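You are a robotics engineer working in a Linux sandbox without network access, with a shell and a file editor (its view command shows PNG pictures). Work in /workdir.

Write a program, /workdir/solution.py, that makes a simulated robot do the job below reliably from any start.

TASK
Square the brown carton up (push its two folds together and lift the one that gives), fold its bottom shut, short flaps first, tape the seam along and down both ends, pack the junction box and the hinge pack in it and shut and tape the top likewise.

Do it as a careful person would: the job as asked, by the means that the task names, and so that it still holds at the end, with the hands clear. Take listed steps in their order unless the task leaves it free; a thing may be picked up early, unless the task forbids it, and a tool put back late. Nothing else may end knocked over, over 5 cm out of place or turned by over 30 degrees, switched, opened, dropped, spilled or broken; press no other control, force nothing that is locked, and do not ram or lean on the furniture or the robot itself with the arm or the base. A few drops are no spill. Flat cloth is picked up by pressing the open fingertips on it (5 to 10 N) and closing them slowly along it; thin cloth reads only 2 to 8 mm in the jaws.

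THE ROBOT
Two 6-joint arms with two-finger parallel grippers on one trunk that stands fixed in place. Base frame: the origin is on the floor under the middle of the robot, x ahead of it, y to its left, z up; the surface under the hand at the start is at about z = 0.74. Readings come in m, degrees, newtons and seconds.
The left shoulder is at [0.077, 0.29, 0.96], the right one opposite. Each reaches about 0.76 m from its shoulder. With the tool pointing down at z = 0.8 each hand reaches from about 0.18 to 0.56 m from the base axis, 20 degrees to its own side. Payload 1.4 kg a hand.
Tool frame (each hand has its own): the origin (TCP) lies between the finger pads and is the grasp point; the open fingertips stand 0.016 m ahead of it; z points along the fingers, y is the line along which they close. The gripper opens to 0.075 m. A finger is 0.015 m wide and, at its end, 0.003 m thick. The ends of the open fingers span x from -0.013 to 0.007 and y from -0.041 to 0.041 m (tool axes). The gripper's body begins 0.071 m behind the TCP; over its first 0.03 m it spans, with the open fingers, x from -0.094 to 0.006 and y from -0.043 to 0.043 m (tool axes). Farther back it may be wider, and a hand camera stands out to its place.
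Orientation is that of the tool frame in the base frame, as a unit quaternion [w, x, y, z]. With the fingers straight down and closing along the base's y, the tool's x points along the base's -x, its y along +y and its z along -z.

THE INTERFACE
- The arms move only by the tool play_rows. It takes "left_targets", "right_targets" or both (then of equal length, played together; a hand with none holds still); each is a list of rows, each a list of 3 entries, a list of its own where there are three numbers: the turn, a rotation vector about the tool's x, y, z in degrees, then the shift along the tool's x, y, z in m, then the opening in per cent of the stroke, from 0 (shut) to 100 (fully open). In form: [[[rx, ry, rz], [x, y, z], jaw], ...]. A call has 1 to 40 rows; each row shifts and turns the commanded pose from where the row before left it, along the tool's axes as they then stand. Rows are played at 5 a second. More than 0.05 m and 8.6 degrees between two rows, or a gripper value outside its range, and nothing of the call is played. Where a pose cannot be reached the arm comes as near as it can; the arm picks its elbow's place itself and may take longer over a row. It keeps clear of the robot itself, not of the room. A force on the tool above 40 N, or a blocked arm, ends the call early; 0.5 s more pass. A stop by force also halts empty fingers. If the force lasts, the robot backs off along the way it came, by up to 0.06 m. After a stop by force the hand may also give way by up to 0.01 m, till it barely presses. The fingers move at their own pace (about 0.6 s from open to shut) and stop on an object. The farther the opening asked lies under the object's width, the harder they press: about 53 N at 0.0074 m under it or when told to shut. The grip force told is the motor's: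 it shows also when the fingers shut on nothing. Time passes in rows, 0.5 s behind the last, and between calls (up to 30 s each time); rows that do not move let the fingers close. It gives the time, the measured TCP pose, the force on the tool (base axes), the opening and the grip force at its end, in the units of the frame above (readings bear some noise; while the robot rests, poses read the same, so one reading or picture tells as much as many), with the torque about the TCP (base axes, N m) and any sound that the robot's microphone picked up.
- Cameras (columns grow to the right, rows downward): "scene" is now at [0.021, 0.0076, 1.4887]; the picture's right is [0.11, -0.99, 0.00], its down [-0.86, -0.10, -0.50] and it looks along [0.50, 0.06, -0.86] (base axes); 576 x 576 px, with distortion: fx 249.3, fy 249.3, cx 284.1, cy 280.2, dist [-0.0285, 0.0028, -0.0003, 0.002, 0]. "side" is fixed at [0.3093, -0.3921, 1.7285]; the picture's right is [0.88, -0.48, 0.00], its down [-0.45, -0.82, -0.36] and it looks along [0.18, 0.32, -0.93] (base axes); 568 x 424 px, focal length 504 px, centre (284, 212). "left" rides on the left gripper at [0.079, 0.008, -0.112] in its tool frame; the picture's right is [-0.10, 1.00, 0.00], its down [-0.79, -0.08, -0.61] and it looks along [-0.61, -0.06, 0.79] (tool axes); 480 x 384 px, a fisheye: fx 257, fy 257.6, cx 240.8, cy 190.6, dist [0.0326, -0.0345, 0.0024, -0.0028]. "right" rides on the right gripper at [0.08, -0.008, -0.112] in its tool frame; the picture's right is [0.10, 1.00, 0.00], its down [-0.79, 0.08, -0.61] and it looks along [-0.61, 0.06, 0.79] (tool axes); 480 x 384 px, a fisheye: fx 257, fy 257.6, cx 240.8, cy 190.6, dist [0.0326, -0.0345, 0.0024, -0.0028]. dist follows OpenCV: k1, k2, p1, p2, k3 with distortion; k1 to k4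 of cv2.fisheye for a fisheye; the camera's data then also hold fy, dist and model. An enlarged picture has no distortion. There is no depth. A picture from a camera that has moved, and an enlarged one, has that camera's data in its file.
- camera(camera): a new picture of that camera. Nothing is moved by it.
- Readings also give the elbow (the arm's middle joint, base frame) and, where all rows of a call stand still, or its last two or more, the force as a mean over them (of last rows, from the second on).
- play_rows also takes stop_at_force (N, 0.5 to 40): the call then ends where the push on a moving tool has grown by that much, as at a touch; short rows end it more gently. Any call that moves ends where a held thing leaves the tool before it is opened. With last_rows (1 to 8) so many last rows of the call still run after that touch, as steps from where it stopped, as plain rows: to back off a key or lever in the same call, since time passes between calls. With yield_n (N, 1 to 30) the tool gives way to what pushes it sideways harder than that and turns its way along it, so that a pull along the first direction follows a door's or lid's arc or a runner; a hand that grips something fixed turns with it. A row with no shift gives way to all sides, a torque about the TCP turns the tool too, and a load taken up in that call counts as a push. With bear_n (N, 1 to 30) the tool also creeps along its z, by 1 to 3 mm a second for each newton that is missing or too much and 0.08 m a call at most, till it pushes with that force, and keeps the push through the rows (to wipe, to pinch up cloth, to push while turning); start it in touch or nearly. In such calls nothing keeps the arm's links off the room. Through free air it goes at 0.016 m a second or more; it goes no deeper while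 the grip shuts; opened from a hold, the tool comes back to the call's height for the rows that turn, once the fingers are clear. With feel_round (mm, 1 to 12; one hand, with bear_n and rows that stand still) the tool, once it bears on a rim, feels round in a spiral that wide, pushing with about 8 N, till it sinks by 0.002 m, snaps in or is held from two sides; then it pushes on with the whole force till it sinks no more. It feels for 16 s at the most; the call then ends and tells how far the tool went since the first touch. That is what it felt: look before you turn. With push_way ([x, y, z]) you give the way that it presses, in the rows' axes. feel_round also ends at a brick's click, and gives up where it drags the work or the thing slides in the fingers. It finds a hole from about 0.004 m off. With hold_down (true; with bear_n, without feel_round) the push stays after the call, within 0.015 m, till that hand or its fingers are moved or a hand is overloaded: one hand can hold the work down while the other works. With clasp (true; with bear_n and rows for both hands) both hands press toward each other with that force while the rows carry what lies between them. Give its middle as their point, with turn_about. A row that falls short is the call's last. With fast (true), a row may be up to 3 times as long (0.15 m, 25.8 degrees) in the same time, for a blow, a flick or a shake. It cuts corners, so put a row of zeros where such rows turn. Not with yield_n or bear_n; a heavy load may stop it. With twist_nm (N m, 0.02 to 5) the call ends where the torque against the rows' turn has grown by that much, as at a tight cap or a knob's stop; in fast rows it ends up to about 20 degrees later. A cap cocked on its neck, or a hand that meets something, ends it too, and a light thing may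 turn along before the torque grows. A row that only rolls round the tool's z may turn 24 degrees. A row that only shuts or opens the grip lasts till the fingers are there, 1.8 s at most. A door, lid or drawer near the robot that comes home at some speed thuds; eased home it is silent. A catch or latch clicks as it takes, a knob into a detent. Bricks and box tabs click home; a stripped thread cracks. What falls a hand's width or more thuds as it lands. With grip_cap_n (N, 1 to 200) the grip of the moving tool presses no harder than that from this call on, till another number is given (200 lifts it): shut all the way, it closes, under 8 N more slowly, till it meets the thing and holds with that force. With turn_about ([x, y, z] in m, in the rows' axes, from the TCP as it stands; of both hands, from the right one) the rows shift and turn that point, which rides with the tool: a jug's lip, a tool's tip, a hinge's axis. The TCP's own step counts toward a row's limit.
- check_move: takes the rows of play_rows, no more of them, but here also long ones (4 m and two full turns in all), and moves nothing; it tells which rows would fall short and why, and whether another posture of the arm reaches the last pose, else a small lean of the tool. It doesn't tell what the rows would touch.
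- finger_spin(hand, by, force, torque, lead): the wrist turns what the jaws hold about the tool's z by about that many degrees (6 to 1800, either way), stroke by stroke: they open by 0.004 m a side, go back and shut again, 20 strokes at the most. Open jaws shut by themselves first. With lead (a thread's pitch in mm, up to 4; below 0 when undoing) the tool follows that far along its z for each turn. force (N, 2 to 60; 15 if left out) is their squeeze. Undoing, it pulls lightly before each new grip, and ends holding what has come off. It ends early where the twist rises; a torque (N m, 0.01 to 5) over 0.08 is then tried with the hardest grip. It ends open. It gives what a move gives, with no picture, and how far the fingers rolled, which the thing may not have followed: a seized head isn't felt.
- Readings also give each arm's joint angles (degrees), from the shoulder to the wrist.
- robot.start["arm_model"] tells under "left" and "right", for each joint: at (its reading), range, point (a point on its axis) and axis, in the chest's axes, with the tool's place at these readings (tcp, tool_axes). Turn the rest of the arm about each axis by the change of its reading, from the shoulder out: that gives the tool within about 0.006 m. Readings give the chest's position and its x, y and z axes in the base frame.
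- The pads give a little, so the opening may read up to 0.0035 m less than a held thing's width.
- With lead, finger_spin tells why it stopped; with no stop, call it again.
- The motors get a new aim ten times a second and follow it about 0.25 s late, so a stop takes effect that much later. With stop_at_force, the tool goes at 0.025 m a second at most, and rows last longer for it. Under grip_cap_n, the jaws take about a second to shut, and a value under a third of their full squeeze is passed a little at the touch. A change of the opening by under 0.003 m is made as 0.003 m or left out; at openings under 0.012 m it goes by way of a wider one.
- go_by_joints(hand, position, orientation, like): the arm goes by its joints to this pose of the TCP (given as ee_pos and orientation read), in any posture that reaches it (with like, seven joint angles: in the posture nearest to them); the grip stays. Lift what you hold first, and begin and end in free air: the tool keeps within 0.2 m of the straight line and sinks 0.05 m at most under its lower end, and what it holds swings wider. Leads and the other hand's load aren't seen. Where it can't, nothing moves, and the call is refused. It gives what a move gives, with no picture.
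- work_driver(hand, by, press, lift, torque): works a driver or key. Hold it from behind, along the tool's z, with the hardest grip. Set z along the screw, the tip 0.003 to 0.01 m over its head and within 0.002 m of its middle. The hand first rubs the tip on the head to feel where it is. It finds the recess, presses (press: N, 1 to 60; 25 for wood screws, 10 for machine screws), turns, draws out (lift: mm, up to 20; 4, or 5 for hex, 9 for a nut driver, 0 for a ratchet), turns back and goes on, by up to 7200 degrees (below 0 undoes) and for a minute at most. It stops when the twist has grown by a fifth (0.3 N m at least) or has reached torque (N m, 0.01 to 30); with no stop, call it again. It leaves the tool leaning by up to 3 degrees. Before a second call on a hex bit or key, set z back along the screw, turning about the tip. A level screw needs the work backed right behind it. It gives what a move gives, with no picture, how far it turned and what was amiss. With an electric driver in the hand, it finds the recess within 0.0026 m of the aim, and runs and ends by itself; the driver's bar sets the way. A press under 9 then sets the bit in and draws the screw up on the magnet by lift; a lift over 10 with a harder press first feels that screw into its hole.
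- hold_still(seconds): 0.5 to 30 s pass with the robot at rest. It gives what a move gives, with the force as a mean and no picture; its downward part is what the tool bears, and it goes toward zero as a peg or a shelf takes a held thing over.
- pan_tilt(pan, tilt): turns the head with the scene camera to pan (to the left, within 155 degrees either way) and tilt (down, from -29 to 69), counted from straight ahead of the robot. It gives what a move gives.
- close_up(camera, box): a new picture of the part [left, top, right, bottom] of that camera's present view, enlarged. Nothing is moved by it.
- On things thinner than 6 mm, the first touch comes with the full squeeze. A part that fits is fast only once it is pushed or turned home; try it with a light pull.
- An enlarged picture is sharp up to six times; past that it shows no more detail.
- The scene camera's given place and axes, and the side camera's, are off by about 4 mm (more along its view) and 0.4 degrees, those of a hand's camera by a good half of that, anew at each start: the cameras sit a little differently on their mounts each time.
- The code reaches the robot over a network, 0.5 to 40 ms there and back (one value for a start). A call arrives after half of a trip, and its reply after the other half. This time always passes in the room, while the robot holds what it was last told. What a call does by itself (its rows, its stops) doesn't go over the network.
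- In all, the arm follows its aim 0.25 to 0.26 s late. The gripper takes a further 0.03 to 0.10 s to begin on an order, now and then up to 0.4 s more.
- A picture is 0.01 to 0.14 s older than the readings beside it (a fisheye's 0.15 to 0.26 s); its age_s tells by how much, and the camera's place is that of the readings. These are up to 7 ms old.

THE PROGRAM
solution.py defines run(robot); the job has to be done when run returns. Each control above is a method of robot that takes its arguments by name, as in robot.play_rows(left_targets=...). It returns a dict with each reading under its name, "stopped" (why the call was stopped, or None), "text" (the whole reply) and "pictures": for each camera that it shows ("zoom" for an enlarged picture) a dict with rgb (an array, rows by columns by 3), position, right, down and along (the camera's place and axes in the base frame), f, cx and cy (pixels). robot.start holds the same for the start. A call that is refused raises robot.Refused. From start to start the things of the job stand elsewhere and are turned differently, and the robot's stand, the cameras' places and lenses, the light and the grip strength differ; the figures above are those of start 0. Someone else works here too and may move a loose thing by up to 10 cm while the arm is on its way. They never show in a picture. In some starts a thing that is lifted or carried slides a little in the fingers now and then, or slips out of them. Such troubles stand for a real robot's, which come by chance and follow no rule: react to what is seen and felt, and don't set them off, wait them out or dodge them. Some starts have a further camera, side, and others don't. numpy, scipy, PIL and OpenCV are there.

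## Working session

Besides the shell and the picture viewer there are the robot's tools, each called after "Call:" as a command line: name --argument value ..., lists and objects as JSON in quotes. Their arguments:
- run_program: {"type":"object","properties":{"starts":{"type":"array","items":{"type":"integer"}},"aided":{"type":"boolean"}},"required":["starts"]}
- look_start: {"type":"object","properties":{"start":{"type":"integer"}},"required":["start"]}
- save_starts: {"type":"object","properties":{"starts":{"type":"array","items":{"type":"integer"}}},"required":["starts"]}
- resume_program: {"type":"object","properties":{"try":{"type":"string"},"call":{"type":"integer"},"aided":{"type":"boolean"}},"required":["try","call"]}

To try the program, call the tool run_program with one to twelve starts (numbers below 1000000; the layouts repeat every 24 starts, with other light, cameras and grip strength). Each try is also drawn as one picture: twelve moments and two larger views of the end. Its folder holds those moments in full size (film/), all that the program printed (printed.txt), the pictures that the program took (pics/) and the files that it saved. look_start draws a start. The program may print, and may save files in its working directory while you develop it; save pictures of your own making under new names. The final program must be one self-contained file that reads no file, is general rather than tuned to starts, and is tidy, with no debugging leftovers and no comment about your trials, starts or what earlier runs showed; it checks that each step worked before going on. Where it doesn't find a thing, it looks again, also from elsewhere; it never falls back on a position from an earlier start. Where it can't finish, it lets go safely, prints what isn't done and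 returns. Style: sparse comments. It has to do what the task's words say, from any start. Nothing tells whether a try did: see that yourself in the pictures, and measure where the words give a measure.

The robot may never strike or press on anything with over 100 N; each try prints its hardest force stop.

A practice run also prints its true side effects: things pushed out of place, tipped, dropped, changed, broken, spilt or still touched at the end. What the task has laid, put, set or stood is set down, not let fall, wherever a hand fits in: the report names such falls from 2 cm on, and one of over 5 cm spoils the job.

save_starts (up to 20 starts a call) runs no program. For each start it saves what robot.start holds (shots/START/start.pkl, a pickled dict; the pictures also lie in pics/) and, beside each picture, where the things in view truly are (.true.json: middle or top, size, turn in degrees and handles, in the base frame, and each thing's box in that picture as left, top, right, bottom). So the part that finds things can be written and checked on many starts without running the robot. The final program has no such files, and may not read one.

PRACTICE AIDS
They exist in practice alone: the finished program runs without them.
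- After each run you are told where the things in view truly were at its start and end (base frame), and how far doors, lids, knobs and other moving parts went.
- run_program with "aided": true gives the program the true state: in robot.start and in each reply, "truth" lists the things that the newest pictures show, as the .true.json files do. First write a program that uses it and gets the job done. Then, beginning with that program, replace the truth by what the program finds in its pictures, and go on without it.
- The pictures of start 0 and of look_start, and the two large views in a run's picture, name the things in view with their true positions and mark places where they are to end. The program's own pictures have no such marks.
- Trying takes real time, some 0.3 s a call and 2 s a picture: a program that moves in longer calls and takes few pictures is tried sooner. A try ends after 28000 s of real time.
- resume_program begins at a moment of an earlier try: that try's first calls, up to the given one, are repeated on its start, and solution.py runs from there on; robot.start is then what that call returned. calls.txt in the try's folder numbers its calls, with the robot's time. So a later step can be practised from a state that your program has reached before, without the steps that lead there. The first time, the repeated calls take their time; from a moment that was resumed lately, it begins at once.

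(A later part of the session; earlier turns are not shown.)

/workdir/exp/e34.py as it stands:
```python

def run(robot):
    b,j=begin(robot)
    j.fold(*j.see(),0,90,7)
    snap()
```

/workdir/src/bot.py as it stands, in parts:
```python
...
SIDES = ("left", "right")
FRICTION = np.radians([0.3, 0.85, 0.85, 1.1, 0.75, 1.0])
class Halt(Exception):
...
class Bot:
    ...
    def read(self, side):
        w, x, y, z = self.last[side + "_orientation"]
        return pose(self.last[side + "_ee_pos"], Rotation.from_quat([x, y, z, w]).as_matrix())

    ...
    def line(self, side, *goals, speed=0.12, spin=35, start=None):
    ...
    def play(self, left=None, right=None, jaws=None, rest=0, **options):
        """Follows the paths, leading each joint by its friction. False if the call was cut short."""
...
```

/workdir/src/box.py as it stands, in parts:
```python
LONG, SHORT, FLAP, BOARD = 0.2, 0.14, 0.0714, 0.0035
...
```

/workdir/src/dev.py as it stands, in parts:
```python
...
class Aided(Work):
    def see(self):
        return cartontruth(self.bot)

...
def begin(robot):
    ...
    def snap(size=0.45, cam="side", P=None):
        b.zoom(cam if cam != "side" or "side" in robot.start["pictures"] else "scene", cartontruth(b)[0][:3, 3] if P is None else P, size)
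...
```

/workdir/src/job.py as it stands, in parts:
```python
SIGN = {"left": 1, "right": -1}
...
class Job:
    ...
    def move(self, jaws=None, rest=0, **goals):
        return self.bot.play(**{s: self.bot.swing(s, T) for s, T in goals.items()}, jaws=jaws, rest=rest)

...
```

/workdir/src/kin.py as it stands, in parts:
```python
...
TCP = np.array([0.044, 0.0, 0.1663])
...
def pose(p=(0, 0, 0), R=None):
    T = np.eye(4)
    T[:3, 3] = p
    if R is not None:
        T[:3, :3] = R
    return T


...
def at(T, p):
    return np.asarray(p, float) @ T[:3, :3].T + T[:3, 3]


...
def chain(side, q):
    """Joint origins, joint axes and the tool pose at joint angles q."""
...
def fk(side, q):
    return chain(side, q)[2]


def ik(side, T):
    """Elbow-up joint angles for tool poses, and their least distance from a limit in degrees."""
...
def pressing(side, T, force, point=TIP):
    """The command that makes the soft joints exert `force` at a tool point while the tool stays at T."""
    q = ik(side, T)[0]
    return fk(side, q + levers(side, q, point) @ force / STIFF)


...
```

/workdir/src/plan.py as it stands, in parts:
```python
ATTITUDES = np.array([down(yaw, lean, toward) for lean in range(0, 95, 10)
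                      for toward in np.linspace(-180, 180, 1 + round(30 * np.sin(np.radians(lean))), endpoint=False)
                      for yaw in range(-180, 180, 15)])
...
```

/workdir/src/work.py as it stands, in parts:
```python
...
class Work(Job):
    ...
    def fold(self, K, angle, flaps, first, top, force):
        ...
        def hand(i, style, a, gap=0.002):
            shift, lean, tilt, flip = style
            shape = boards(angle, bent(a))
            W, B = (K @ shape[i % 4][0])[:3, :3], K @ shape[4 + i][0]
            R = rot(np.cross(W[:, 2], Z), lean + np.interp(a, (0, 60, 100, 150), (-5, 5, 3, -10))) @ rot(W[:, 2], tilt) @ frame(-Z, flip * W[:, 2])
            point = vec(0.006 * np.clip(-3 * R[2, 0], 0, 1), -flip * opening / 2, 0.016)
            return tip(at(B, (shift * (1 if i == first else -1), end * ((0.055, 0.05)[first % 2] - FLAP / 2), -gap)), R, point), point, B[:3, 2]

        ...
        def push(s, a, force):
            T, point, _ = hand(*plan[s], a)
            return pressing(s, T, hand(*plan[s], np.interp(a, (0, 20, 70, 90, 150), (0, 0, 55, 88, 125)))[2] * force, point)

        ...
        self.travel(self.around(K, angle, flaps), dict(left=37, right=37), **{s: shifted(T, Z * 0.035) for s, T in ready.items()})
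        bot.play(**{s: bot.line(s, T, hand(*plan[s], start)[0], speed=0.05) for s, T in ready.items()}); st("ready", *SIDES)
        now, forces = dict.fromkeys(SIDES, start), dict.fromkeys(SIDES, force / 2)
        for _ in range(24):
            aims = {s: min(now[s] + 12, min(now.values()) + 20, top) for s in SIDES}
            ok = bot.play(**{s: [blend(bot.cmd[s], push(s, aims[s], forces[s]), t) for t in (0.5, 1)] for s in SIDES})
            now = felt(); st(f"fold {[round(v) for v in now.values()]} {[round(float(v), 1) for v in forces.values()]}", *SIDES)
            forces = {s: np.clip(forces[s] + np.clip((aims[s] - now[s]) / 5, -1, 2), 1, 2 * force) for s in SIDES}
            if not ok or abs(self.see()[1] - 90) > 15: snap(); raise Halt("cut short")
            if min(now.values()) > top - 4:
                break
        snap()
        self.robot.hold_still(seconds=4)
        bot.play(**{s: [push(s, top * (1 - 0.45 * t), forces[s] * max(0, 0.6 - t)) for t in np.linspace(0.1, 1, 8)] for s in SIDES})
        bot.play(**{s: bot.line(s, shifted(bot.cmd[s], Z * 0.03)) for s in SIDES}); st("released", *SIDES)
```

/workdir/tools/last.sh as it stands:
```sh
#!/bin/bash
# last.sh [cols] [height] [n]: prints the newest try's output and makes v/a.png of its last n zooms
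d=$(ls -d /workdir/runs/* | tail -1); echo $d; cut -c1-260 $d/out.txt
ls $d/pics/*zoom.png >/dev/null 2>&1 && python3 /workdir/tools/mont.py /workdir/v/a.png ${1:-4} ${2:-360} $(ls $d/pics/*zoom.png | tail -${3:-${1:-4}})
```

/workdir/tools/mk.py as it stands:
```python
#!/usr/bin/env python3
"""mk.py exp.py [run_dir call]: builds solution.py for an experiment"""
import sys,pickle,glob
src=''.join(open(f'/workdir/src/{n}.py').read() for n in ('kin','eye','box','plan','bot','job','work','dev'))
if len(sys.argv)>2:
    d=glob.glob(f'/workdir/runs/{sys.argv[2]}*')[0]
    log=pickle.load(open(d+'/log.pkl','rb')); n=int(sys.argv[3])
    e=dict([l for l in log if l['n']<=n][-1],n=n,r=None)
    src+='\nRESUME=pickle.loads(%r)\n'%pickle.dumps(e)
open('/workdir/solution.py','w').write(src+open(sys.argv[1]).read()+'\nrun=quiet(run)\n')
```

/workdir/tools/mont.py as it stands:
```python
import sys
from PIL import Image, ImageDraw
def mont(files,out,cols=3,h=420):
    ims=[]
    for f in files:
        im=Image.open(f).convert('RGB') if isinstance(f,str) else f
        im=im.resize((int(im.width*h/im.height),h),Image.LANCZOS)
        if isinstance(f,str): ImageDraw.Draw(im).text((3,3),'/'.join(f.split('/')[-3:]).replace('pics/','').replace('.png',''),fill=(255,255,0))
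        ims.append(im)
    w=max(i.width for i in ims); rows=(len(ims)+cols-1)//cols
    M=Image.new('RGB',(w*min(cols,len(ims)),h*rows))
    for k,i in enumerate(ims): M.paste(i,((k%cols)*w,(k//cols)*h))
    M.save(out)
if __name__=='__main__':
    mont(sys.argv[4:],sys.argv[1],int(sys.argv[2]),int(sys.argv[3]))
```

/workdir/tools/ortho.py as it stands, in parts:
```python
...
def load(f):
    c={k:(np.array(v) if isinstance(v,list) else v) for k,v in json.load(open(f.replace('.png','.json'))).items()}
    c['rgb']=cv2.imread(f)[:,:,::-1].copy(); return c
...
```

View /workdir/v/a.png

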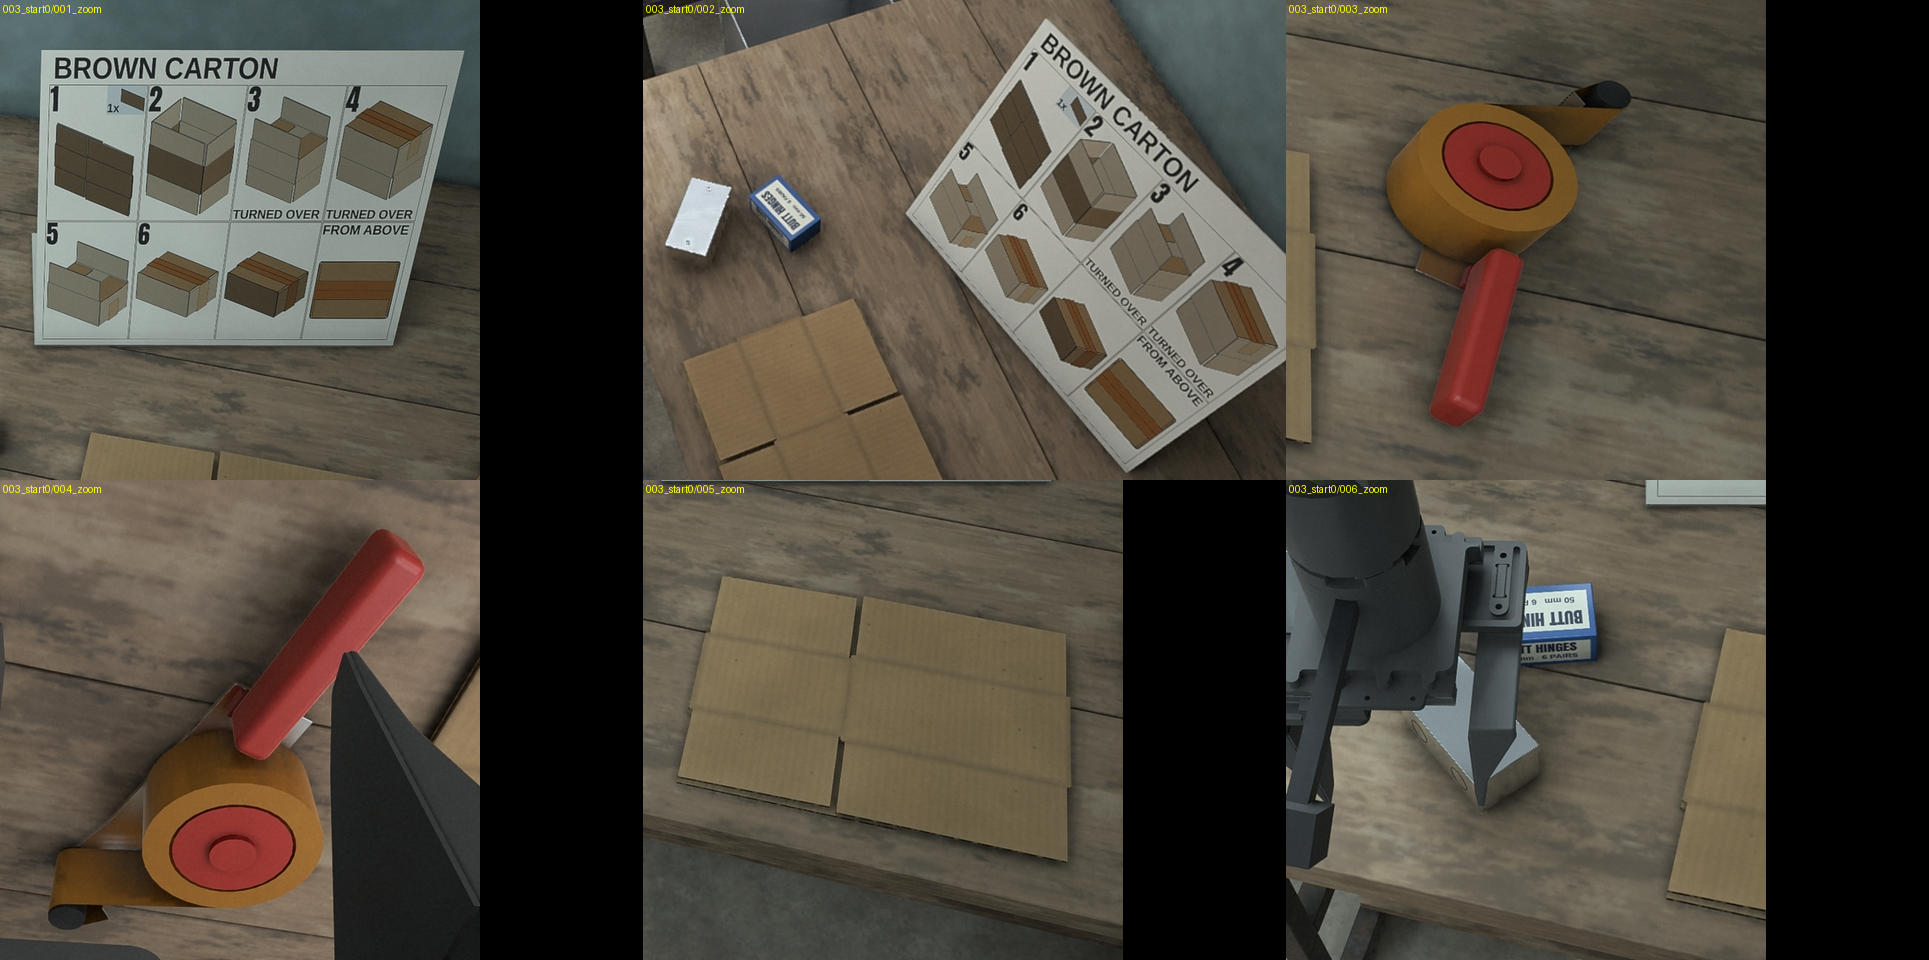

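```bash
cd /workdir; python3 - <<'E'
s=open('src/work.py').read()
s=s.replace("((0.055, 0.05)[first % 2] - FLAP / 2)","(0.048 - FLAP / 2)")
s=s.replace("return pressing(s, T, hand(*plan[s], np.interp(a, (0, 20, 70, 90, 150), (0, 0, 55, 88, 125)))[2] * force, point)","return pressing(s, T, hand(*plan[s], np.interp(a, (0, 12, 80, 90, 150), (0, 4, 74, 88, 125)))[2] * force, point)")
s=s.replace("if not ok or abs(self.see()[1] - 90) > 15: snap(); raise Halt(\"cut short\")","if not ok or abs(self.see()[1] - 90) > 15 or np.linalg.norm((self.see()[0] - K)[:3, 3]) > 0.04: snap(); raise Halt(\"cut short\")")
open('src/work.py','w').write(s)
E
python3 tools/mk.py exp/e34.py 060 108
```

```text
(no output)
```

Call:
resume_program --try "060_start10" --call 108 --aided true

```text
start 10: the program ran to its end; ended at 242 s after 5 calls; force stops 0; side effects: carton back bottom is still touched; picture: runs/062_start10/film.png
truly, at the start (base frame, m): brown carton middle [0.485, -0.015, 0.75], turned -84.0 degrees; junction box middle [0.399, 0.188, 0.769], turned -84.0 degrees; brown carton inside top [0.446, -0.019, 0.822], turned -84.0 degrees; hinge pack middle [0.544, 0.283, 0.765], turned 23.0 degrees; brown carton right bottom flap middle [0.425, -0.192, 0.753], turned to -0.0 degrees (shut 90.0, open 0.0); red tape gun middle [0.555, -0.399, 0.777], turned 6.0 degrees; brown carton back bottom flap middle [0.418, -0.162, 0.759], turned to 0.0 degrees (shut 90.0, open 0.0); brown carton back wall middle [0.499, -0.154, 0.759], turned to 178.0 degrees (shut 90.0, open 0.0)
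truly, at the end (base frame, m): brown carton middle [0.327, -0.041, 0.865], turned -86.0 degrees; junction box middle [0.392, 0.347, 0.769], turned -85.0 degrees; brown carton inside top [0.399, -0.036, 0.904], turned -86.0 degrees; hinge pack middle [0.544, 0.283, 0.765], turned 23.0 degrees; brown carton back bottom flap middle [0.474, -0.036, 0.946], turned to -5.2 degrees (shut 90.0, open 0.0); brown carton front bottom flap middle [0.328, -0.041, 0.946], turned to 0.4 degrees (shut 90.0, open 0.0); brown carton left bottom flap middle [0.393, 0.028, 0.909], turned to 87.0 degrees (shut 90.0, open 0.0); brown carton right bottom flap middle [0.405, -0.105, 0.9], turned to 100.2 degrees (shut 90.0, open 0.0); brown carton back wall middle [0.471, -0.036, 0.865], turned to 92.4 degrees (shut 90.0, open 0.0); brown carton right wall middle [0.406, -0.14, 0.865], turned to 87.6 degrees (shut 90.0, open 0.0); brown carton left wall middle [0.392, 0.063, 0.865], turned to 87.6 degrees (shut 90.0, open 0.0); brown carton back top flap middle [0.471, -0.036, 0.784], turned to 0.8 degrees (shut 90.0, open 0.0); brown carton right top flap middle [0.406, -0.139, 0.787], turned to 1.1 degrees (shut 90.0, open 0.0); brown carton front top flap middle [0.328, -0.04, 0.784], turned to 1.4 degrees (shut 90.0, open 0.0); brown carton left top flap middle [0.392, 0.064, 0.787], turned to -1.2 degrees (shut 90.0, open 0.0); leaflet middle [0.829, -0.04, 0.881], turned -84.0 degrees
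truly, parts that move: brown carton right bottom flap turns from 90 (shut) to 0 (open) degrees: -0 at the start, -0 to 100.4 on the way, 100.2 at the end; brown carton back bottom flap turns from 90 (shut) to 0 (open) degrees: 0 at the start, -6.2 to 0 on the way, -5.2 at the end; brown carton back wall turns from 90 (shut) to 0 (open) degrees: 178 at the start, 92.4 to 178 on the way, 92.4 at the end; brown carton front bottom flap turns from 90 (shut) to 0 (open) degrees: -1.5 at the start, -1.5 to 0.4 on the way, 0.4 at the end; brown carton left bottom flap turns from 90 (shut) to 0 (open) degrees: 87.1 at the start, 87 to 87.1 on the way, 87 at the end; brown carton left wall turns from 90 (shut) to 0 (open) degrees: 87.3 at the start, 87.2 to 87.6 on the way, 87.6 at the end; brown carton right wall turns from 90 (shut) to 0 (open) degrees: 87.3 at the start, 87.2 to 87.6 on the way, 87.6 at the end; brown carton left top flap turns from 90 (shut) to 0 (open) degrees: -1.2 at the start, -1.2 to -1.2 on the way, -1.2 at the end
```

```bash
cd /workdir; tools/last.sh 2 420
```

```text
/workdir/runs/062_start10
fold (np.float64(0.3822903677049249), {'left': (0, (0, 30, -64, 1)), 'right': (2, (0, 20, -64, 1))})
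[110] ready K[0.415 -0.041 0.865] ypr[-85 0 -90] th 87 FRBL [0 100 -6 87 2 1 1 -1] L[5 -117 -42] F[-3 0 2] o27.8 R[30 -92 85] F[3 0 0] o27.5
[111] fold [28, 28] [3.5, 3.5] K[0.4 -0.036 0.865] ypr[-86 0 -90] th 88 FRBL [0 100 -5 87 1 1 1 -1] L[7 -113 1] F[-3 1 0] o28.2 R[26 -93 74] F[6 -1 0] o27.5
Traceback (most recent call last):
  File "solution.py", line 841, in run
    fn(robot)
    ~~^^^^^^^
  File "solution.py", line 923, in run
    j.fold(*j.see(),0,90,7)
    ~~~~~~^^^^^^^^^^^^^^^^^
  File "solution.py", line 737, in fold
    if not ok or abs(self.see()[1] - 90) > 15 or np.linalg.norm((self.see()[0] - K)[:3, 3]) > 0.04: snap(); raise Halt("cut short")
                                                                                                            ^^^^^^^^^^^^^^^^^^^^^^^
<run_path>.Halt: cut short
```

View /workdir/v/a.png

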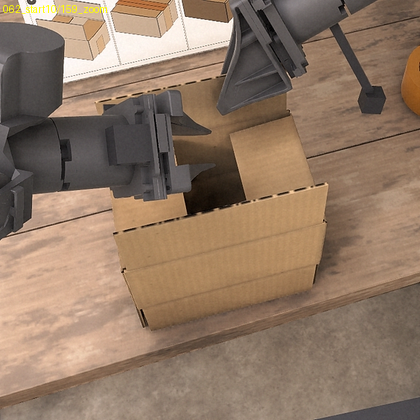

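```bash
cd /workdir; ls runs/062_start10/film; cat tools/lib.py; python3 - <<'E'
exec(open('tools/lib.py').read())
log=pickle.load(open('runs/062_start10/log.pkl','rb'))
for l in log:
    print(l['n'], l['truth']['inside'], l['r']['right_ee_pos'], np.array(l['cmd']['right'])[:3,3], np.array(l['sent']['right'])[:3,3], l['r']['right_joint angles'])
    print('   L', l['r']['left_ee_pos'], np.array(l['cmd']['left'])[:3,3], l['r']['left_joint angles'])
print({s:np.degrees(v) for s,v in log[0]['offset'].items()})
E
python3 tools/mont.py v/a.png 3 400 $(ls runs/062_start10/film/*.png | sed -n '3p;5p;7p')
```

```text
00_226s.png
01_226s.png
02_240s.png
03_240s.png
04_240s.png
05_240s.png
06_242s.png
07_242s.png
08_242s.png
09_242s.png
10_242s.png
11_242s.png
exec(''.join(open(f'/workdir/src/{n}.py').read() for n in ('kin','eye','box','plan','bot','job','work','dev')))
109 {'name': 'brown carton inside', 'top': [0.416, -0.041, 0.904], 'size': [0.188, 0.128], 'yaw': -84.0} [0.5075, -0.082, 1.005] [ 0.5143 -0.0776  1.0075] [ 0.511  -0.082   1.0025] [10.3, 44.4, 0.0, 51.5, 67.7, 25.8, -52.3]
   L [0.3552, -0.0263, 1.0064] [ 0.3586 -0.0306  1.0091] [35.7, 1.0, 0.0, 119.9, 3.0, 45.2, -51.8]
110 {'name': 'brown carton inside', 'top': [0.415, -0.041, 0.904], 'size': [0.188, 0.128], 'yaw': -84.0} [0.4983, -0.0803, 0.9603] [ 0.5044 -0.0766  0.9736] [ 0.4986 -0.0768  0.9743] [10.6, 42.1, 0.0, 65.8, 55.8, 25.6, -51.0]
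   L [0.369, -0.0317, 0.9895] [ 0.3685 -0.0316  0.9751] [34.8, 4.7, 0.0, 122.5, -6.1, 43.8, -53.1]
111 {'name': 'brown carton inside', 'top': [0.399, -0.036, 0.904], 'size': [0.188, 0.128], 'yaw': -86.0} [0.4722, -0.0737, 0.9626] [ 0.4746 -0.07    0.9735] [ 0.4619 -0.071   0.9756] [11.8, 40.6, 0.0, 68.3, 59.6, 24.4, -49.6]
   L [0.3953, -0.0248, 0.9859] [ 0.4001 -0.0288  0.9864] [33.4, 6.8, 0.0, 121.1, -7.4, 47.0, -55.0]
{'left': array([-0.7213,  0.5775, -0.4787, -1.307 , -1.9713, -0.8105]), 'right': array([ 0.5224, -0.7305,  0.2351, -2.3082,  1.2147,  0.3366])}
```

View /workdir/v/a.png

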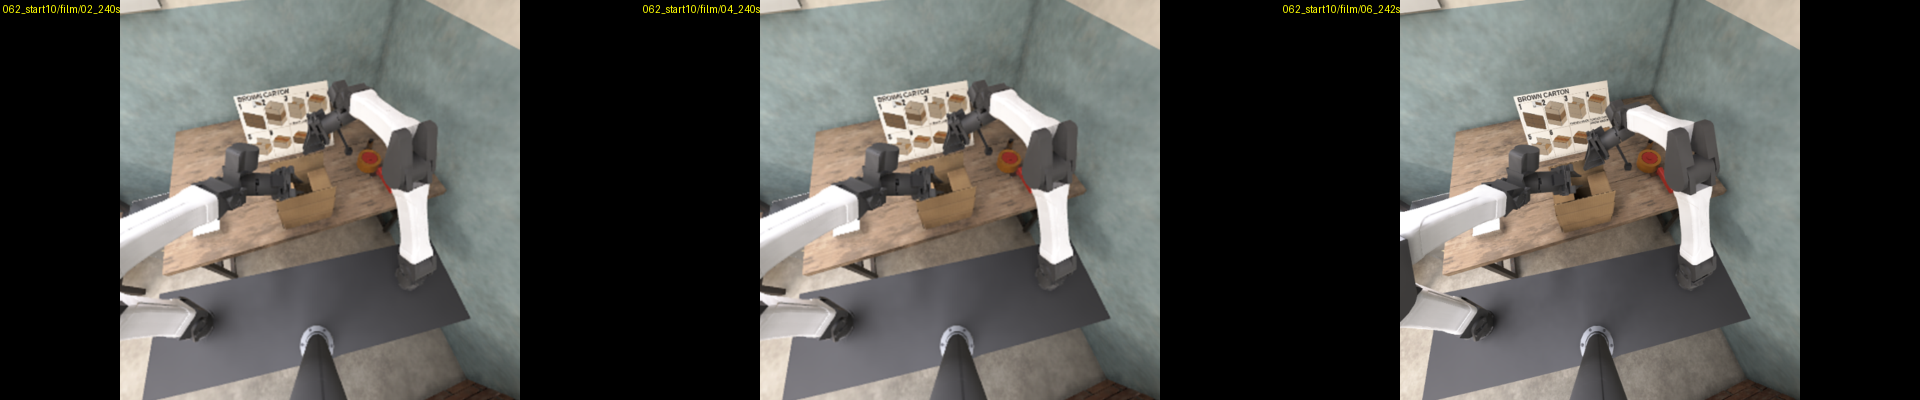

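```bash
cd /workdir; python3 - <<'E'
exec(open('tools/lib.py').read())
import glob
for d in ['062','061','060','059']:
    log=pickle.load(open(glob.glob(f'runs/{d}*')[0]+'/log.pkl','rb'))
    for l in log[:3]:
        for s in SIDES:
            r=l['r']; w,x,y,z=r[s+'_orientation']; T=pose(r[s+'_ee_pos'],Rotation.from_quat([x,y,z,w]).as_matrix())
            q=ik(s,T)[0]; qs=ik(s,np.array(l['sent'][s]))[0]
            print(d,l['n'],s[0],np.degrees(q).round(0),'sent-read',np.degrees(qs-q).round(2),'drag',np.round(l['drag'][s],1),r[s+'_force'],r[s+'_torque'])
E
head -c 1500 runs/062_start10/calls.txt; tail -5 runs/062_start10/calls.txt | cut -c1-300
```

```text
062 109 l [-36.   1.  30.   3.  45.  52.] sent-read [-0.32 -1.06  0.56 -1.17  0.97  1.25] drag [-1. -1.  1. -1.  1.  1.] [2.1, -1.8, 1.1] [0.05, 0.06, 0.05]
062 109 r [ 10.  44. -39.  68. -64. -52.] sent-read [-0.27  0.88 -0.48 -0.46 -0.94 -0.16] drag [-1.  1. -1.  1. -1. -1.] [-6.2, -1.1, -2.2] [-0.05, 0.03, -0.04]
062 110 l [-35.   5.  33.  -6.  46.  53.] sent-read [ 0.3   1.56 -0.51  2.72  0.41  0.67] drag [ 1.  1. -1.  1.  1.  1.] [-3.1, -0.4, 1.8] [0.09, 0.07, 0.07]
062 110 r [ 11.  42. -24.  56. -64. -51.] sent-read [ 0.35 -2.13  0.9  -1.97 -0.12  1.29] drag [ 1.  -1.   1.  -1.  -0.3  1. ] [2.9, 0.4, 0.5] [-0.03, 0.01, 0.03]
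062 111 l [-33.   7.  31.  -7.  43.  55.] sent-read [ 0.21  0.88 -1.06 -1.45 -1.2   0.75] drag [ 1.  1. -1. -1. -1.  1.] [-3.0, 0.7, -0.4] [0.05, 0.1, -0.02]
062 111 r [ 12.  41. -22.  59. -66. -50.] sent-read [ 0.29 -2.5   2.05 -0.13 -1.31  1.76] drag [ 1. -1.  1.  1. -1.  1.] [6.1, -1.3, 0.4] [-0.04, -0.09, 0.01]
061 109 l [-32.  -2.  30.   8.  48.  54.] sent-read [-0.25 -0.98  0.75 -1.96  0.99  1.7 ] drag [-1. -1.  1. -1.  1.  1.] [2.2, -1.6, 1.2] [0.04, 0.05, 0.05]
061 109 r [ 12.  56. -59.  81. -67. -47.] sent-read [-0.23  0.52  0.   -0.41 -1.05  0.22] drag [-1.  1. -1.  1. -1. -1.] [1.9, -1.3, 0.8] [-0.06, 0.04, -0.03]
061 110 l [-32.   2.  34.  -0.  48.  56.] sent-read [ 0.4   1.08 -1.04  0.8   1.07  0.69] drag [ 1.  1. -1.  1.  1.  1.] [-3.4, -0.7, -0.5] [0.01, 0.01, 0.06]
061 110 r [ 12.  53. -45.  69. -67. -45.] sent-read [ 0.19 -2.29  1.89 -2.04 -0.15  1.15] drag [ 1.  -1.   1.  -1.  -0.4  1. ] [6.0, 0.6, 1.5] [-0.01, 0.02, 0.03]
061 111 l [-31.   4.  32.  -0.  48.  57.] sent-read [ 1.26  1.18 -1.89 -4.55 -2.87  1.99] drag [ 1.  1. -1. -1. -1.  1.] [-7.6, 1.0, 0.0] [0.1, 0.17, 0.01]
061 111 r [ 13.  50. -39.  68. -67. -44.] sent-read [ 1.23 -2.61  2.54  2.34 -2.17  2.21] drag [ 1. -1.  1.  1. -1.  1.] [10.8, -2.5, 0.5] [0.0, -0.08, -0.02]
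060 99 l [-23.  42. -40.  79.  33. -17.] sent-read [ 0.2   1.45 -1.2   1.57  2.51  1.45] drag [ 1.  1. -1.  1.  1.  1.] [-5.4, 1.8, -2.2] [0.02, -0.02, 0.06]
060 99 r [24. 14. -2. 60. -4. 36.] sent-read [ 0.49 -1.33  1.26 -1.12  1.08  1.4 ] drag [ 1. -1.  1. -1.  1.  1.] [3.1, 0.6, 1.0] [-0.02, 0.03, 0.02]
060 100 l [-26.  42. -28.  64.  34. -21.] sent-read [-0.06  1.69  0.03 -0.41 -0.48 -0.54] drag [-1.  1.  1. -1. -1. -1.] [-0.8, -0.2, 1.9] [-0.03, 0.03, -0.05]
060 100 r [25. 19.  4. 49. -3. 36.] sent-read [ 0.42  0.41  1.46 -1.52  0.46  0.97] drag [ 1.  1.  1. -1.  1.  1.] [0.3, -0.3, 2.1] [-0.02, 0.05, 0.06]
060 101 l [-27.  44. -26.  62.  31. -20.] sent-read [ 0.09  1.85 -0.27  1.43 -2.32  1.09] drag [-1.   1.   0.   0.3 -1.   0.9] [-4.2, 0.5, 0.3] [-0.04, 0.01, 0.01]
060 101 r [25. 21.  7. 46. -0. 36.] sent-read [ 0.39  1.18  0.44  2.58  0.72 -0.23] drag [ 1.   1.   0.   1.   1.  -0.3] [-0.4, -0.4, 0.3] [0.05, -0.03, -0.02]
059 99 l [-38.  34. -33.  73.   1. -30.] sent-read [ 0.24 -0.98 -1.13  0.82 -0.93 -0.76] drag [-1. -1. -1.  1. -1. -1.] [-0.5, 0.5, -2.2] [-0.05, 0.0, -0.03]
059 99 r [28. 19. -9. 66.  2. 37.] sent-read [ 0.47 -1.28 -0.9   1.15  1.32  1.7 ] drag [ 1. -1. -1.  1.  1.  1.] [0.5, -0.6, -2.1] [0.02, -0.05, 0.02]
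059 100 l [-38.  36. -24.  61.   0. -30.] sent-read [-0.34  1.6   0.99 -1.11 -0.61 -0.47] drag [-1.  1.  1. -1. -1. -1.] [-0.8, -0.1, 2.1] [0.01, 0.02, -0.05]
059 100 r [27. 22. -3. 56.  3. 36.] sent-read [ 0.31  0.72  1.5  -2.43  0.05  0.57] drag [-0.3  1.   1.  -1.   0.4 -0.4] [-0.1, 0.1, 1.9] [-0.05, 0.08, -0.01]
059 101 l [-38.  36. -24.  60.   0. -30.] sent-read [-0.35  1.64  0.74 -0.48 -0.59 -0.37] drag [-1.  1.  1. -1. -1. -1.] [0.1, -0.1, 0.5] [0.01, 0.05, -0.06]
059 101 r [27. 22. -3. 56.  3. 36.] sent-read [ 0.62  0.97  2.26 -3.34  0.17  1.32] drag [ 0.3  1.   1.  -1.   0.6  0.3] [0.4, 0.1, 1.0] [-0.01, 0.05, -0.02]
1 2.6 s play_rows
2 3.9 s pan_tilt
3 3.9 s camera
4 3.9 s close_up
5 3.9 s close_up
6 3.9 s close_up
7 6.9 s play_rows
8 6.9 s camera
9 7.9 s camera
10 11.2 s play_rows
11 11.3 s camera
12 11.9 s camera
13 14.8 s play_rows
14 14.8 s camera
15 15.2 s camera
16 17.4 s play_rows
17 17.4 s camera
18 17.8 s camera
19 20.9 s play_rows
20 20.9 s camera
21 21.7 s camera
22 27.0 s play_rows
23 29.5 s play_rows
24 31.5 s play_rows
25 34.2 s play_rows
26 36.9 s play_rows
27 38.2 s play_rows
28 39.8 s play_rows
29 43.3 s play_rows
30 44.8 s play_rows
31 46.7 s play_rows
32 51.1 s play_rows
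33 52.0 s play_rows
34 54.3 s play_rows
35 54.3 s camera
36 54.4 s close_up
37 57.5 s play_rows
38 60.0 s play_rows
39 61.5 s play_rows
40 63.0 s play_rows
41 64.7 s play_rows
42 66.3 s play_rows
43 67.8 s play_rows
44 70.7 s play_rows
45 72.2 s play_rows
46 74.0 s play_rows
47 78.1 s play_rows
48 80.4 s play_rows
49 85.4 s play_rows
50 88.1 s play_rows
51 92.6 s play_rows
52 96.0 s play_rows
53 101.5 s play_rows
54 105.6 s play_rows
55 107.2 s play_rows
56 108.1 s play_rows
57 110.4 s play_rows
58 113.8 s play_rows
59 120.9 s play_rows
60 120.9 s camera
61 120.9 s close_up
62 124.3 s play_rows
63 125.8 s play_rows
64 129.8 s play_rows
65 131.5 s play_rows
66 133.4 s play_rows
67 134.7 s play_rows
68 139.2 s play_rows
69 140.5 s play_rows
70 141.8 s play_rows
71 142.9 s play_rows
72 144.7 s play_rows
73 147.4 s play_rows
74 148.5 s play_rows
75 151.8 s play_rows
76 153.2 s play_rows
77 158.1 s play_row109 239.8 s play_rows
110 241.5 s play_rows
111 242.4 s play_rows
112 242.4 s camera
113 242.4 s close_up
```

```bash
cd /workdir; cat > exp/e35.py <<'E'

def run(robot):
    b,j=begin(robot)
    rng=np.random.default_rng(1)
    for k in range(14):
        goals={}
        for s in SIDES:
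            while True:
                T=pose((rng.uniform(0.3,0.6),SIGN[s]*rng.uniform(0.15,0.4),rng.uniform(0.92,1.08)),ATTITUDES[rng.integers(len(ATTITUDES))])
                if ik(s,T)[1]>8 and abs(ik(s,T)[0][5])<1.2 and SIGN[s]*at(T,-TCP)[1]>0.16: break
            goals[s]=T
        j.move(**goals)
        for _ in range(3):
            b.play(**{s:b.line(s,fk(s,ik(s,b.cmd[s])[0]+rng.choice([-1,1],6)*np.radians(2.5)),speed=0.05) for s in SIDES})
E
python3 tools/mk.py exp/e35.py
```

```text
(no output)
```

Call:
run_program --starts '[10,5]' --aided true

```text
start 10: the program ran to its end; ended at 116 s after 56 calls; force stops 0; side effects: none; picture: runs/063_start10/film.png
truly, at the start (base frame, m): brown carton middle [0.485, -0.015, 0.75], turned -84.0 degrees; junction box middle [0.399, 0.188, 0.769], turned -84.0 degrees; brown carton inside top [0.446, -0.019, 0.822], turned -84.0 degrees; hinge pack middle [0.544, 0.283, 0.765], turned 23.0 degrees; brown carton right bottom flap middle [0.425, -0.192, 0.753], turned to -0.0 degrees (shut 90.0, open 0.0); red tape gun middle [0.555, -0.399, 0.777], turned 6.0 degrees; brown carton back bottom flap middle [0.418, -0.162, 0.759], turned to 0.0 degrees (shut 90.0, open 0.0); brown carton back wall middle [0.499, -0.154, 0.759], turned to 178.0 degrees (shut 90.0, open 0.0)
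truly, at the end (base frame, m): brown carton middle [0.485, -0.015, 0.75], turned -84.0 degrees; junction box middle [0.399, 0.188, 0.769], turned -84.0 degrees; brown carton inside top [0.446, -0.019, 0.822], turned -84.0 degrees; hinge pack middle [0.544, 0.283, 0.765], turned 23.0 degrees; red tape gun middle [0.555, -0.399, 0.777], turned 6.0 degrees; brown carton back bottom flap middle [0.418, -0.162, 0.759], turned to 0.0 degrees (shut 90.0, open 0.0); brown carton back wall middle [0.499, -0.154, 0.759], turned to 178.0 degrees (shut 90.0, open 0.0); brown carton back top flap middle [0.58, -0.146, 0.759], turned to 0.0 degrees (shut 90.0, open 0.0); brown carton front bottom flap middle [0.404, -0.023, 0.75], turned to 0.0 degrees (shut 90.0, open 0.0); brown carton left bottom flap middle [0.405, 0.007, 0.756], turned to 0.0 degrees (shut 90.0, open 0.0)
truly, parts that move: brown carton right bottom flap turns from 90 (shut) to 0 (open) degrees: -0 at the start, -0 to -0 on the way, -0 at the end; brown carton back bottom flap turns from 90 (shut) to 0 (open) degrees: 0 at the start, 0 to 0 on the way, 0 at the end; brown carton back wall turns from 90 (shut) to 0 (open) degrees: 178 at the start, 178 to 178 on the way, 178 at the end; brown carton left bottom flap turns from 90 (shut) to 0 (open) degrees: 0 at the start, 0 to 0 on the way, 0 at the end; brown carton left wall turns from 90 (shut) to 0 (open) degrees: 2 at the start, 2 to 2 on the way, 2 at the end; brown carton left top flap turns from 90 (shut) to 0 (open) degrees: 0 at the start, 0 to 0 on the way, 0 at the end; brown carton front bottom flap turns from 90 (shut) to 0 (open) degrees: 0 at the start, 0 to 0 on the way, 0 at the end; brown carton front top flap turns from 90 (shut) to 0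 (open) degrees: 0 at the start, 0 to 0 on the way, 0 at the end

start 5: the program ran to its end; ended at 116 s after 56 calls; force stops 0; side effects: none; picture: runs/063_start5/film.png
truly, at the start (base frame, m): brown carton middle [0.451, -0.142, 0.738], turned -101.0 degrees; junction box middle [0.484, 0.085, 0.757], turned 159.0 degrees; brown carton inside top [0.412, -0.134, 0.809], turned -101.0 degrees; hinge pack middle [0.627, 0.098, 0.753], turned -151.0 degrees; brown carton back bottom flap middle [0.343, -0.263, 0.746], turned to 0.0 degrees (shut 90.0, open 0.0); brown carton back wall middle [0.423, -0.279, 0.746], turned to 178.0 degrees (shut 90.0, open 0.0); brown carton front bottom flap middle [0.371, -0.126, 0.738], turned to 0.0 degrees (shut 90.0, open 0.0); brown carton left bottom flap middle [0.381, -0.097, 0.744], turned to 0.0 degrees (shut 90.0, open 0.0); brown carton left wall middle [0.457, -0.113, 0.744], turned to 2.0 degrees (shut 90.0, open 0.0); brown carton back top flap middle [0.503, -0.295, 0.746], turned to 0.0 degrees (shut 90.0, open 0.0); brown carton front top flap middle [0.531, -0.158, 0.738], turned to 0.0 degrees (shut 90.0, open 0.0); brown carton left top flap middle [0.533, -0.128, 0.744], turned to 0.0 degrees (shut 90.0, open 0.0); red tape gun middle [0.431, -0.527, 0.765], turned -1.0 degrees
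truly, at the end (base frame, m): brown carton middle [0.451, -0.142, 0.738], turned -101.0 degrees; junction box middle [0.484, 0.085, 0.757], turned 159.0 degrees; brown carton inside top [0.412, -0.134, 0.809], turned -101.0 degrees; hinge pack middle [0.627, 0.098, 0.753], turned -151.0 degrees; brown carton back wall middle [0.423, -0.279, 0.746], turned to 178.0 degrees (shut 90.0, open 0.0); brown carton back bottom flap middle [0.343, -0.263, 0.746], turned to 0.0 degrees (shut 90.0, open 0.0); brown carton back top flap middle [0.503, -0.295, 0.746], turned to 0.0 degrees (shut 90.0, open 0.0); red tape gun middle [0.431, -0.527, 0.765], turned -1.0 degrees; brown carton front bottom flap middle [0.371, -0.126, 0.738], turned to 0.0 degrees (shut 90.0, open 0.0); brown carton left wall middle [0.457, -0.113, 0.744], turned to 2.0 degrees (shut 90.0, open 0.0); brown carton front top flap middle [0.531, -0.158, 0.738], turned to 0.0 degrees (shut 90.0, open 0.0); brown carton left bottom flap middle [0.381, -0.097, 0.744], turned to 0.0 degrees (shut 90.0, open 0.0); brown carton left top flap middle [0.533, -0.128, 0.744], turned to 0.0 degrees (shut 90.0, open 0.0)
truly, parts that move: brown carton back bottom flap turns from 90 (shut) to 0 (open) degrees: 0 at the start, 0 to 0 on the way, 0 at the end; brown carton back wall turns from 90 (shut) to 0 (open) degrees: 178 at the start, 178 to 178 on the way, 178 at the end; brown carton front bottom flap turns from 90 (shut) to 0 (open) degrees: 0 at the start, 0 to 0 on the way, 0 at the end; brown carton left bottom flap turns from 90 (shut) to 0 (open) degrees: 0 at the start, 0 to 0 on the way, 0 at the end; brown carton left wall turns from 90 (shut) to 0 (open) degrees: 2 at the start, 2 to 2 on the way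, 2 at the end; brown carton back top flap turns from 90 (shut) to 0 (open) degrees: 0 at the start, 0 to 0 on the way, 0 at the end; brown carton front top flap turns from 90 (shut) to 0 (open) degrees: 0 at the start, 0 to 0 on the way, 0 at the end; brown carton left top flap turns from 90 (shut) to 0 (open) degrees: 0 at the start, 0 to 0 on the way, 0 at the end
```

```bash
cd /workdir; cat > tools/fric.py <<'E'
exec(open('tools/lib.py').read())
import glob,sys
def grav(s,q):
    P,A,T=chain(s,q)
    ms=[(1.2,(P[1]+P[2])/2,2),(0.9,(P[2]+P[3])/2,3),(0.45,(P[3]+P[4])/2,4),(0.4,P[5],5),(0.8,at(T,(-0.04,0,-0.1)),6)]
    return np.array([sum(m*9.81*np.cross(A[i],p-P[i])[2] for m,p,k in ms if i<k) for i in range(6)])
for d in sorted(glob.glob('runs/063*')):
    log=pickle.load(open(d+'/log.pkl','rb'))
    for s in SIDES:
        D=[];L=[];G=[];big=[]
        for n,l in enumerate(log):
            r=l['r']; w,x,y,z=r[s+'_orientation']; T=pose(r[s+'_ee_pos'],Rotation.from_quat([x,y,z,w]).as_matrix())
            q=ik(s,T)[0]; qs=ik(s,np.array(l['sent'][s]))[0]
            L.append(np.degrees(qs-q)); D.append(l['drag'][s]); G.append(grav(s,q))
        L,D,G=map(np.array,(L,D,G))
        print(d,s,len(L))
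        for i in range(6):
            A=np.c_[D[:,i],D[:,i]*abs(G[:,i]),G[:,i],np.ones(len(L))]
            x=np.linalg.lstsq(A,L[:,i],rcond=1e-4)[0]
            print('  j',i+1,x.round(2),'rms',(A@x-L[:,i]).std().round(2),'old',(np.degrees(FRICTION[i])*D[:,i]-L[:,i]).std().round(2),'G',G[:,i].min().round(1),G[:,i].max().round(1))
E
python3 tools/fric.py; cat runs/063*/out.txt | head
```

```text
runs/063_start10 left 56
  j 1 [0.26 0.   0.   0.04] rms 0.15 old 0.16 G 0.0 0.0
  j 2 [0.26 0.11 0.03 0.13] rms 0.21 old 0.38 G -9.3 0.4
  j 3 [ 0.29  0.1  -0.09 -0.69] rms 0.26 old 0.28 G -6.6 -4.9
  j 4 [0.76 0.31 0.18 0.08] rms 0.43 old 0.46 G -1.5 0.1
  j 5 [ 0.83  0.63  0.29 -0.04] rms 0.27 old 0.35 G -0.5 0.3
  j 6 [ 0.78 -1.24  2.39  0.08] rms 0.26 old 0.35 G -0.0 0.0
runs/063_start10 right 56
  j 1 [0.25 0.   0.   0.05] rms 0.17 old 0.17 G 0.0 0.0
  j 2 [0.12 0.12 0.03 0.06] rms 0.25 old 0.4 G -11.0 -1.6
  j 3 [0.24 0.1  0.08 0.37] rms 0.24 old 0.27 G -6.5 -3.6
  j 4 [0.98 0.08 0.23 0.11] rms 0.69 old 0.7 G -1.5 0.4
  j 5 [0.67 0.77 0.33 0.11] rms 0.36 old 0.38 G -0.5 0.2
  j 6 [ 0.72 -2.35  6.08  0.03] rms 0.37 old 0.47 G -0.0 0.0
runs/063_start5 left 56
  j 1 [0.28 0.   0.   0.05] rms 0.13 old 0.14 G 0.0 0.0
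  j 2 [0.25 0.11 0.03 0.1 ] rms 0.17 old 0.35 G -9.4 0.4
  j 3 [ 0.13  0.14  0.   -0.16] rms 0.21 old 0.24 G -6.6 -4.8
  j 4 [0.64 0.35 0.05 0.04] rms 0.3 old 0.36 G -1.5 0.1
  j 5 [0.63 0.62 0.23 0.1 ] rms 0.27 old 0.29 G -0.5 0.3
  j 6 [ 0.65 -2.44  1.15  0.03] rms 0.18 old 0.42 G -0.0 0.0
runs/063_start5 right 56
  j 1 [0.3  0.   0.   0.07] rms 0.12 old 0.12 G 0.0 0.0
  j 2 [0.2  0.11 0.01 0.09] rms 0.15 old 0.32 G -11.0 -1.6
  j 3 [ 0.12  0.14  0.02 -0.14] rms 0.21 old 0.24 G -6.5 -3.6
  j 4 [0.74 0.21 0.25 0.24] rms 0.52 old 0.56 G -1.5 0.4
  j 5 [0.73 0.95 0.14 0.02] rms 0.37 old 0.4 G -0.5 0.2
  j 6 [ 0.74 -1.72  6.19  0.  ] rms 0.36 old 0.45 G -0.0 0.0
```

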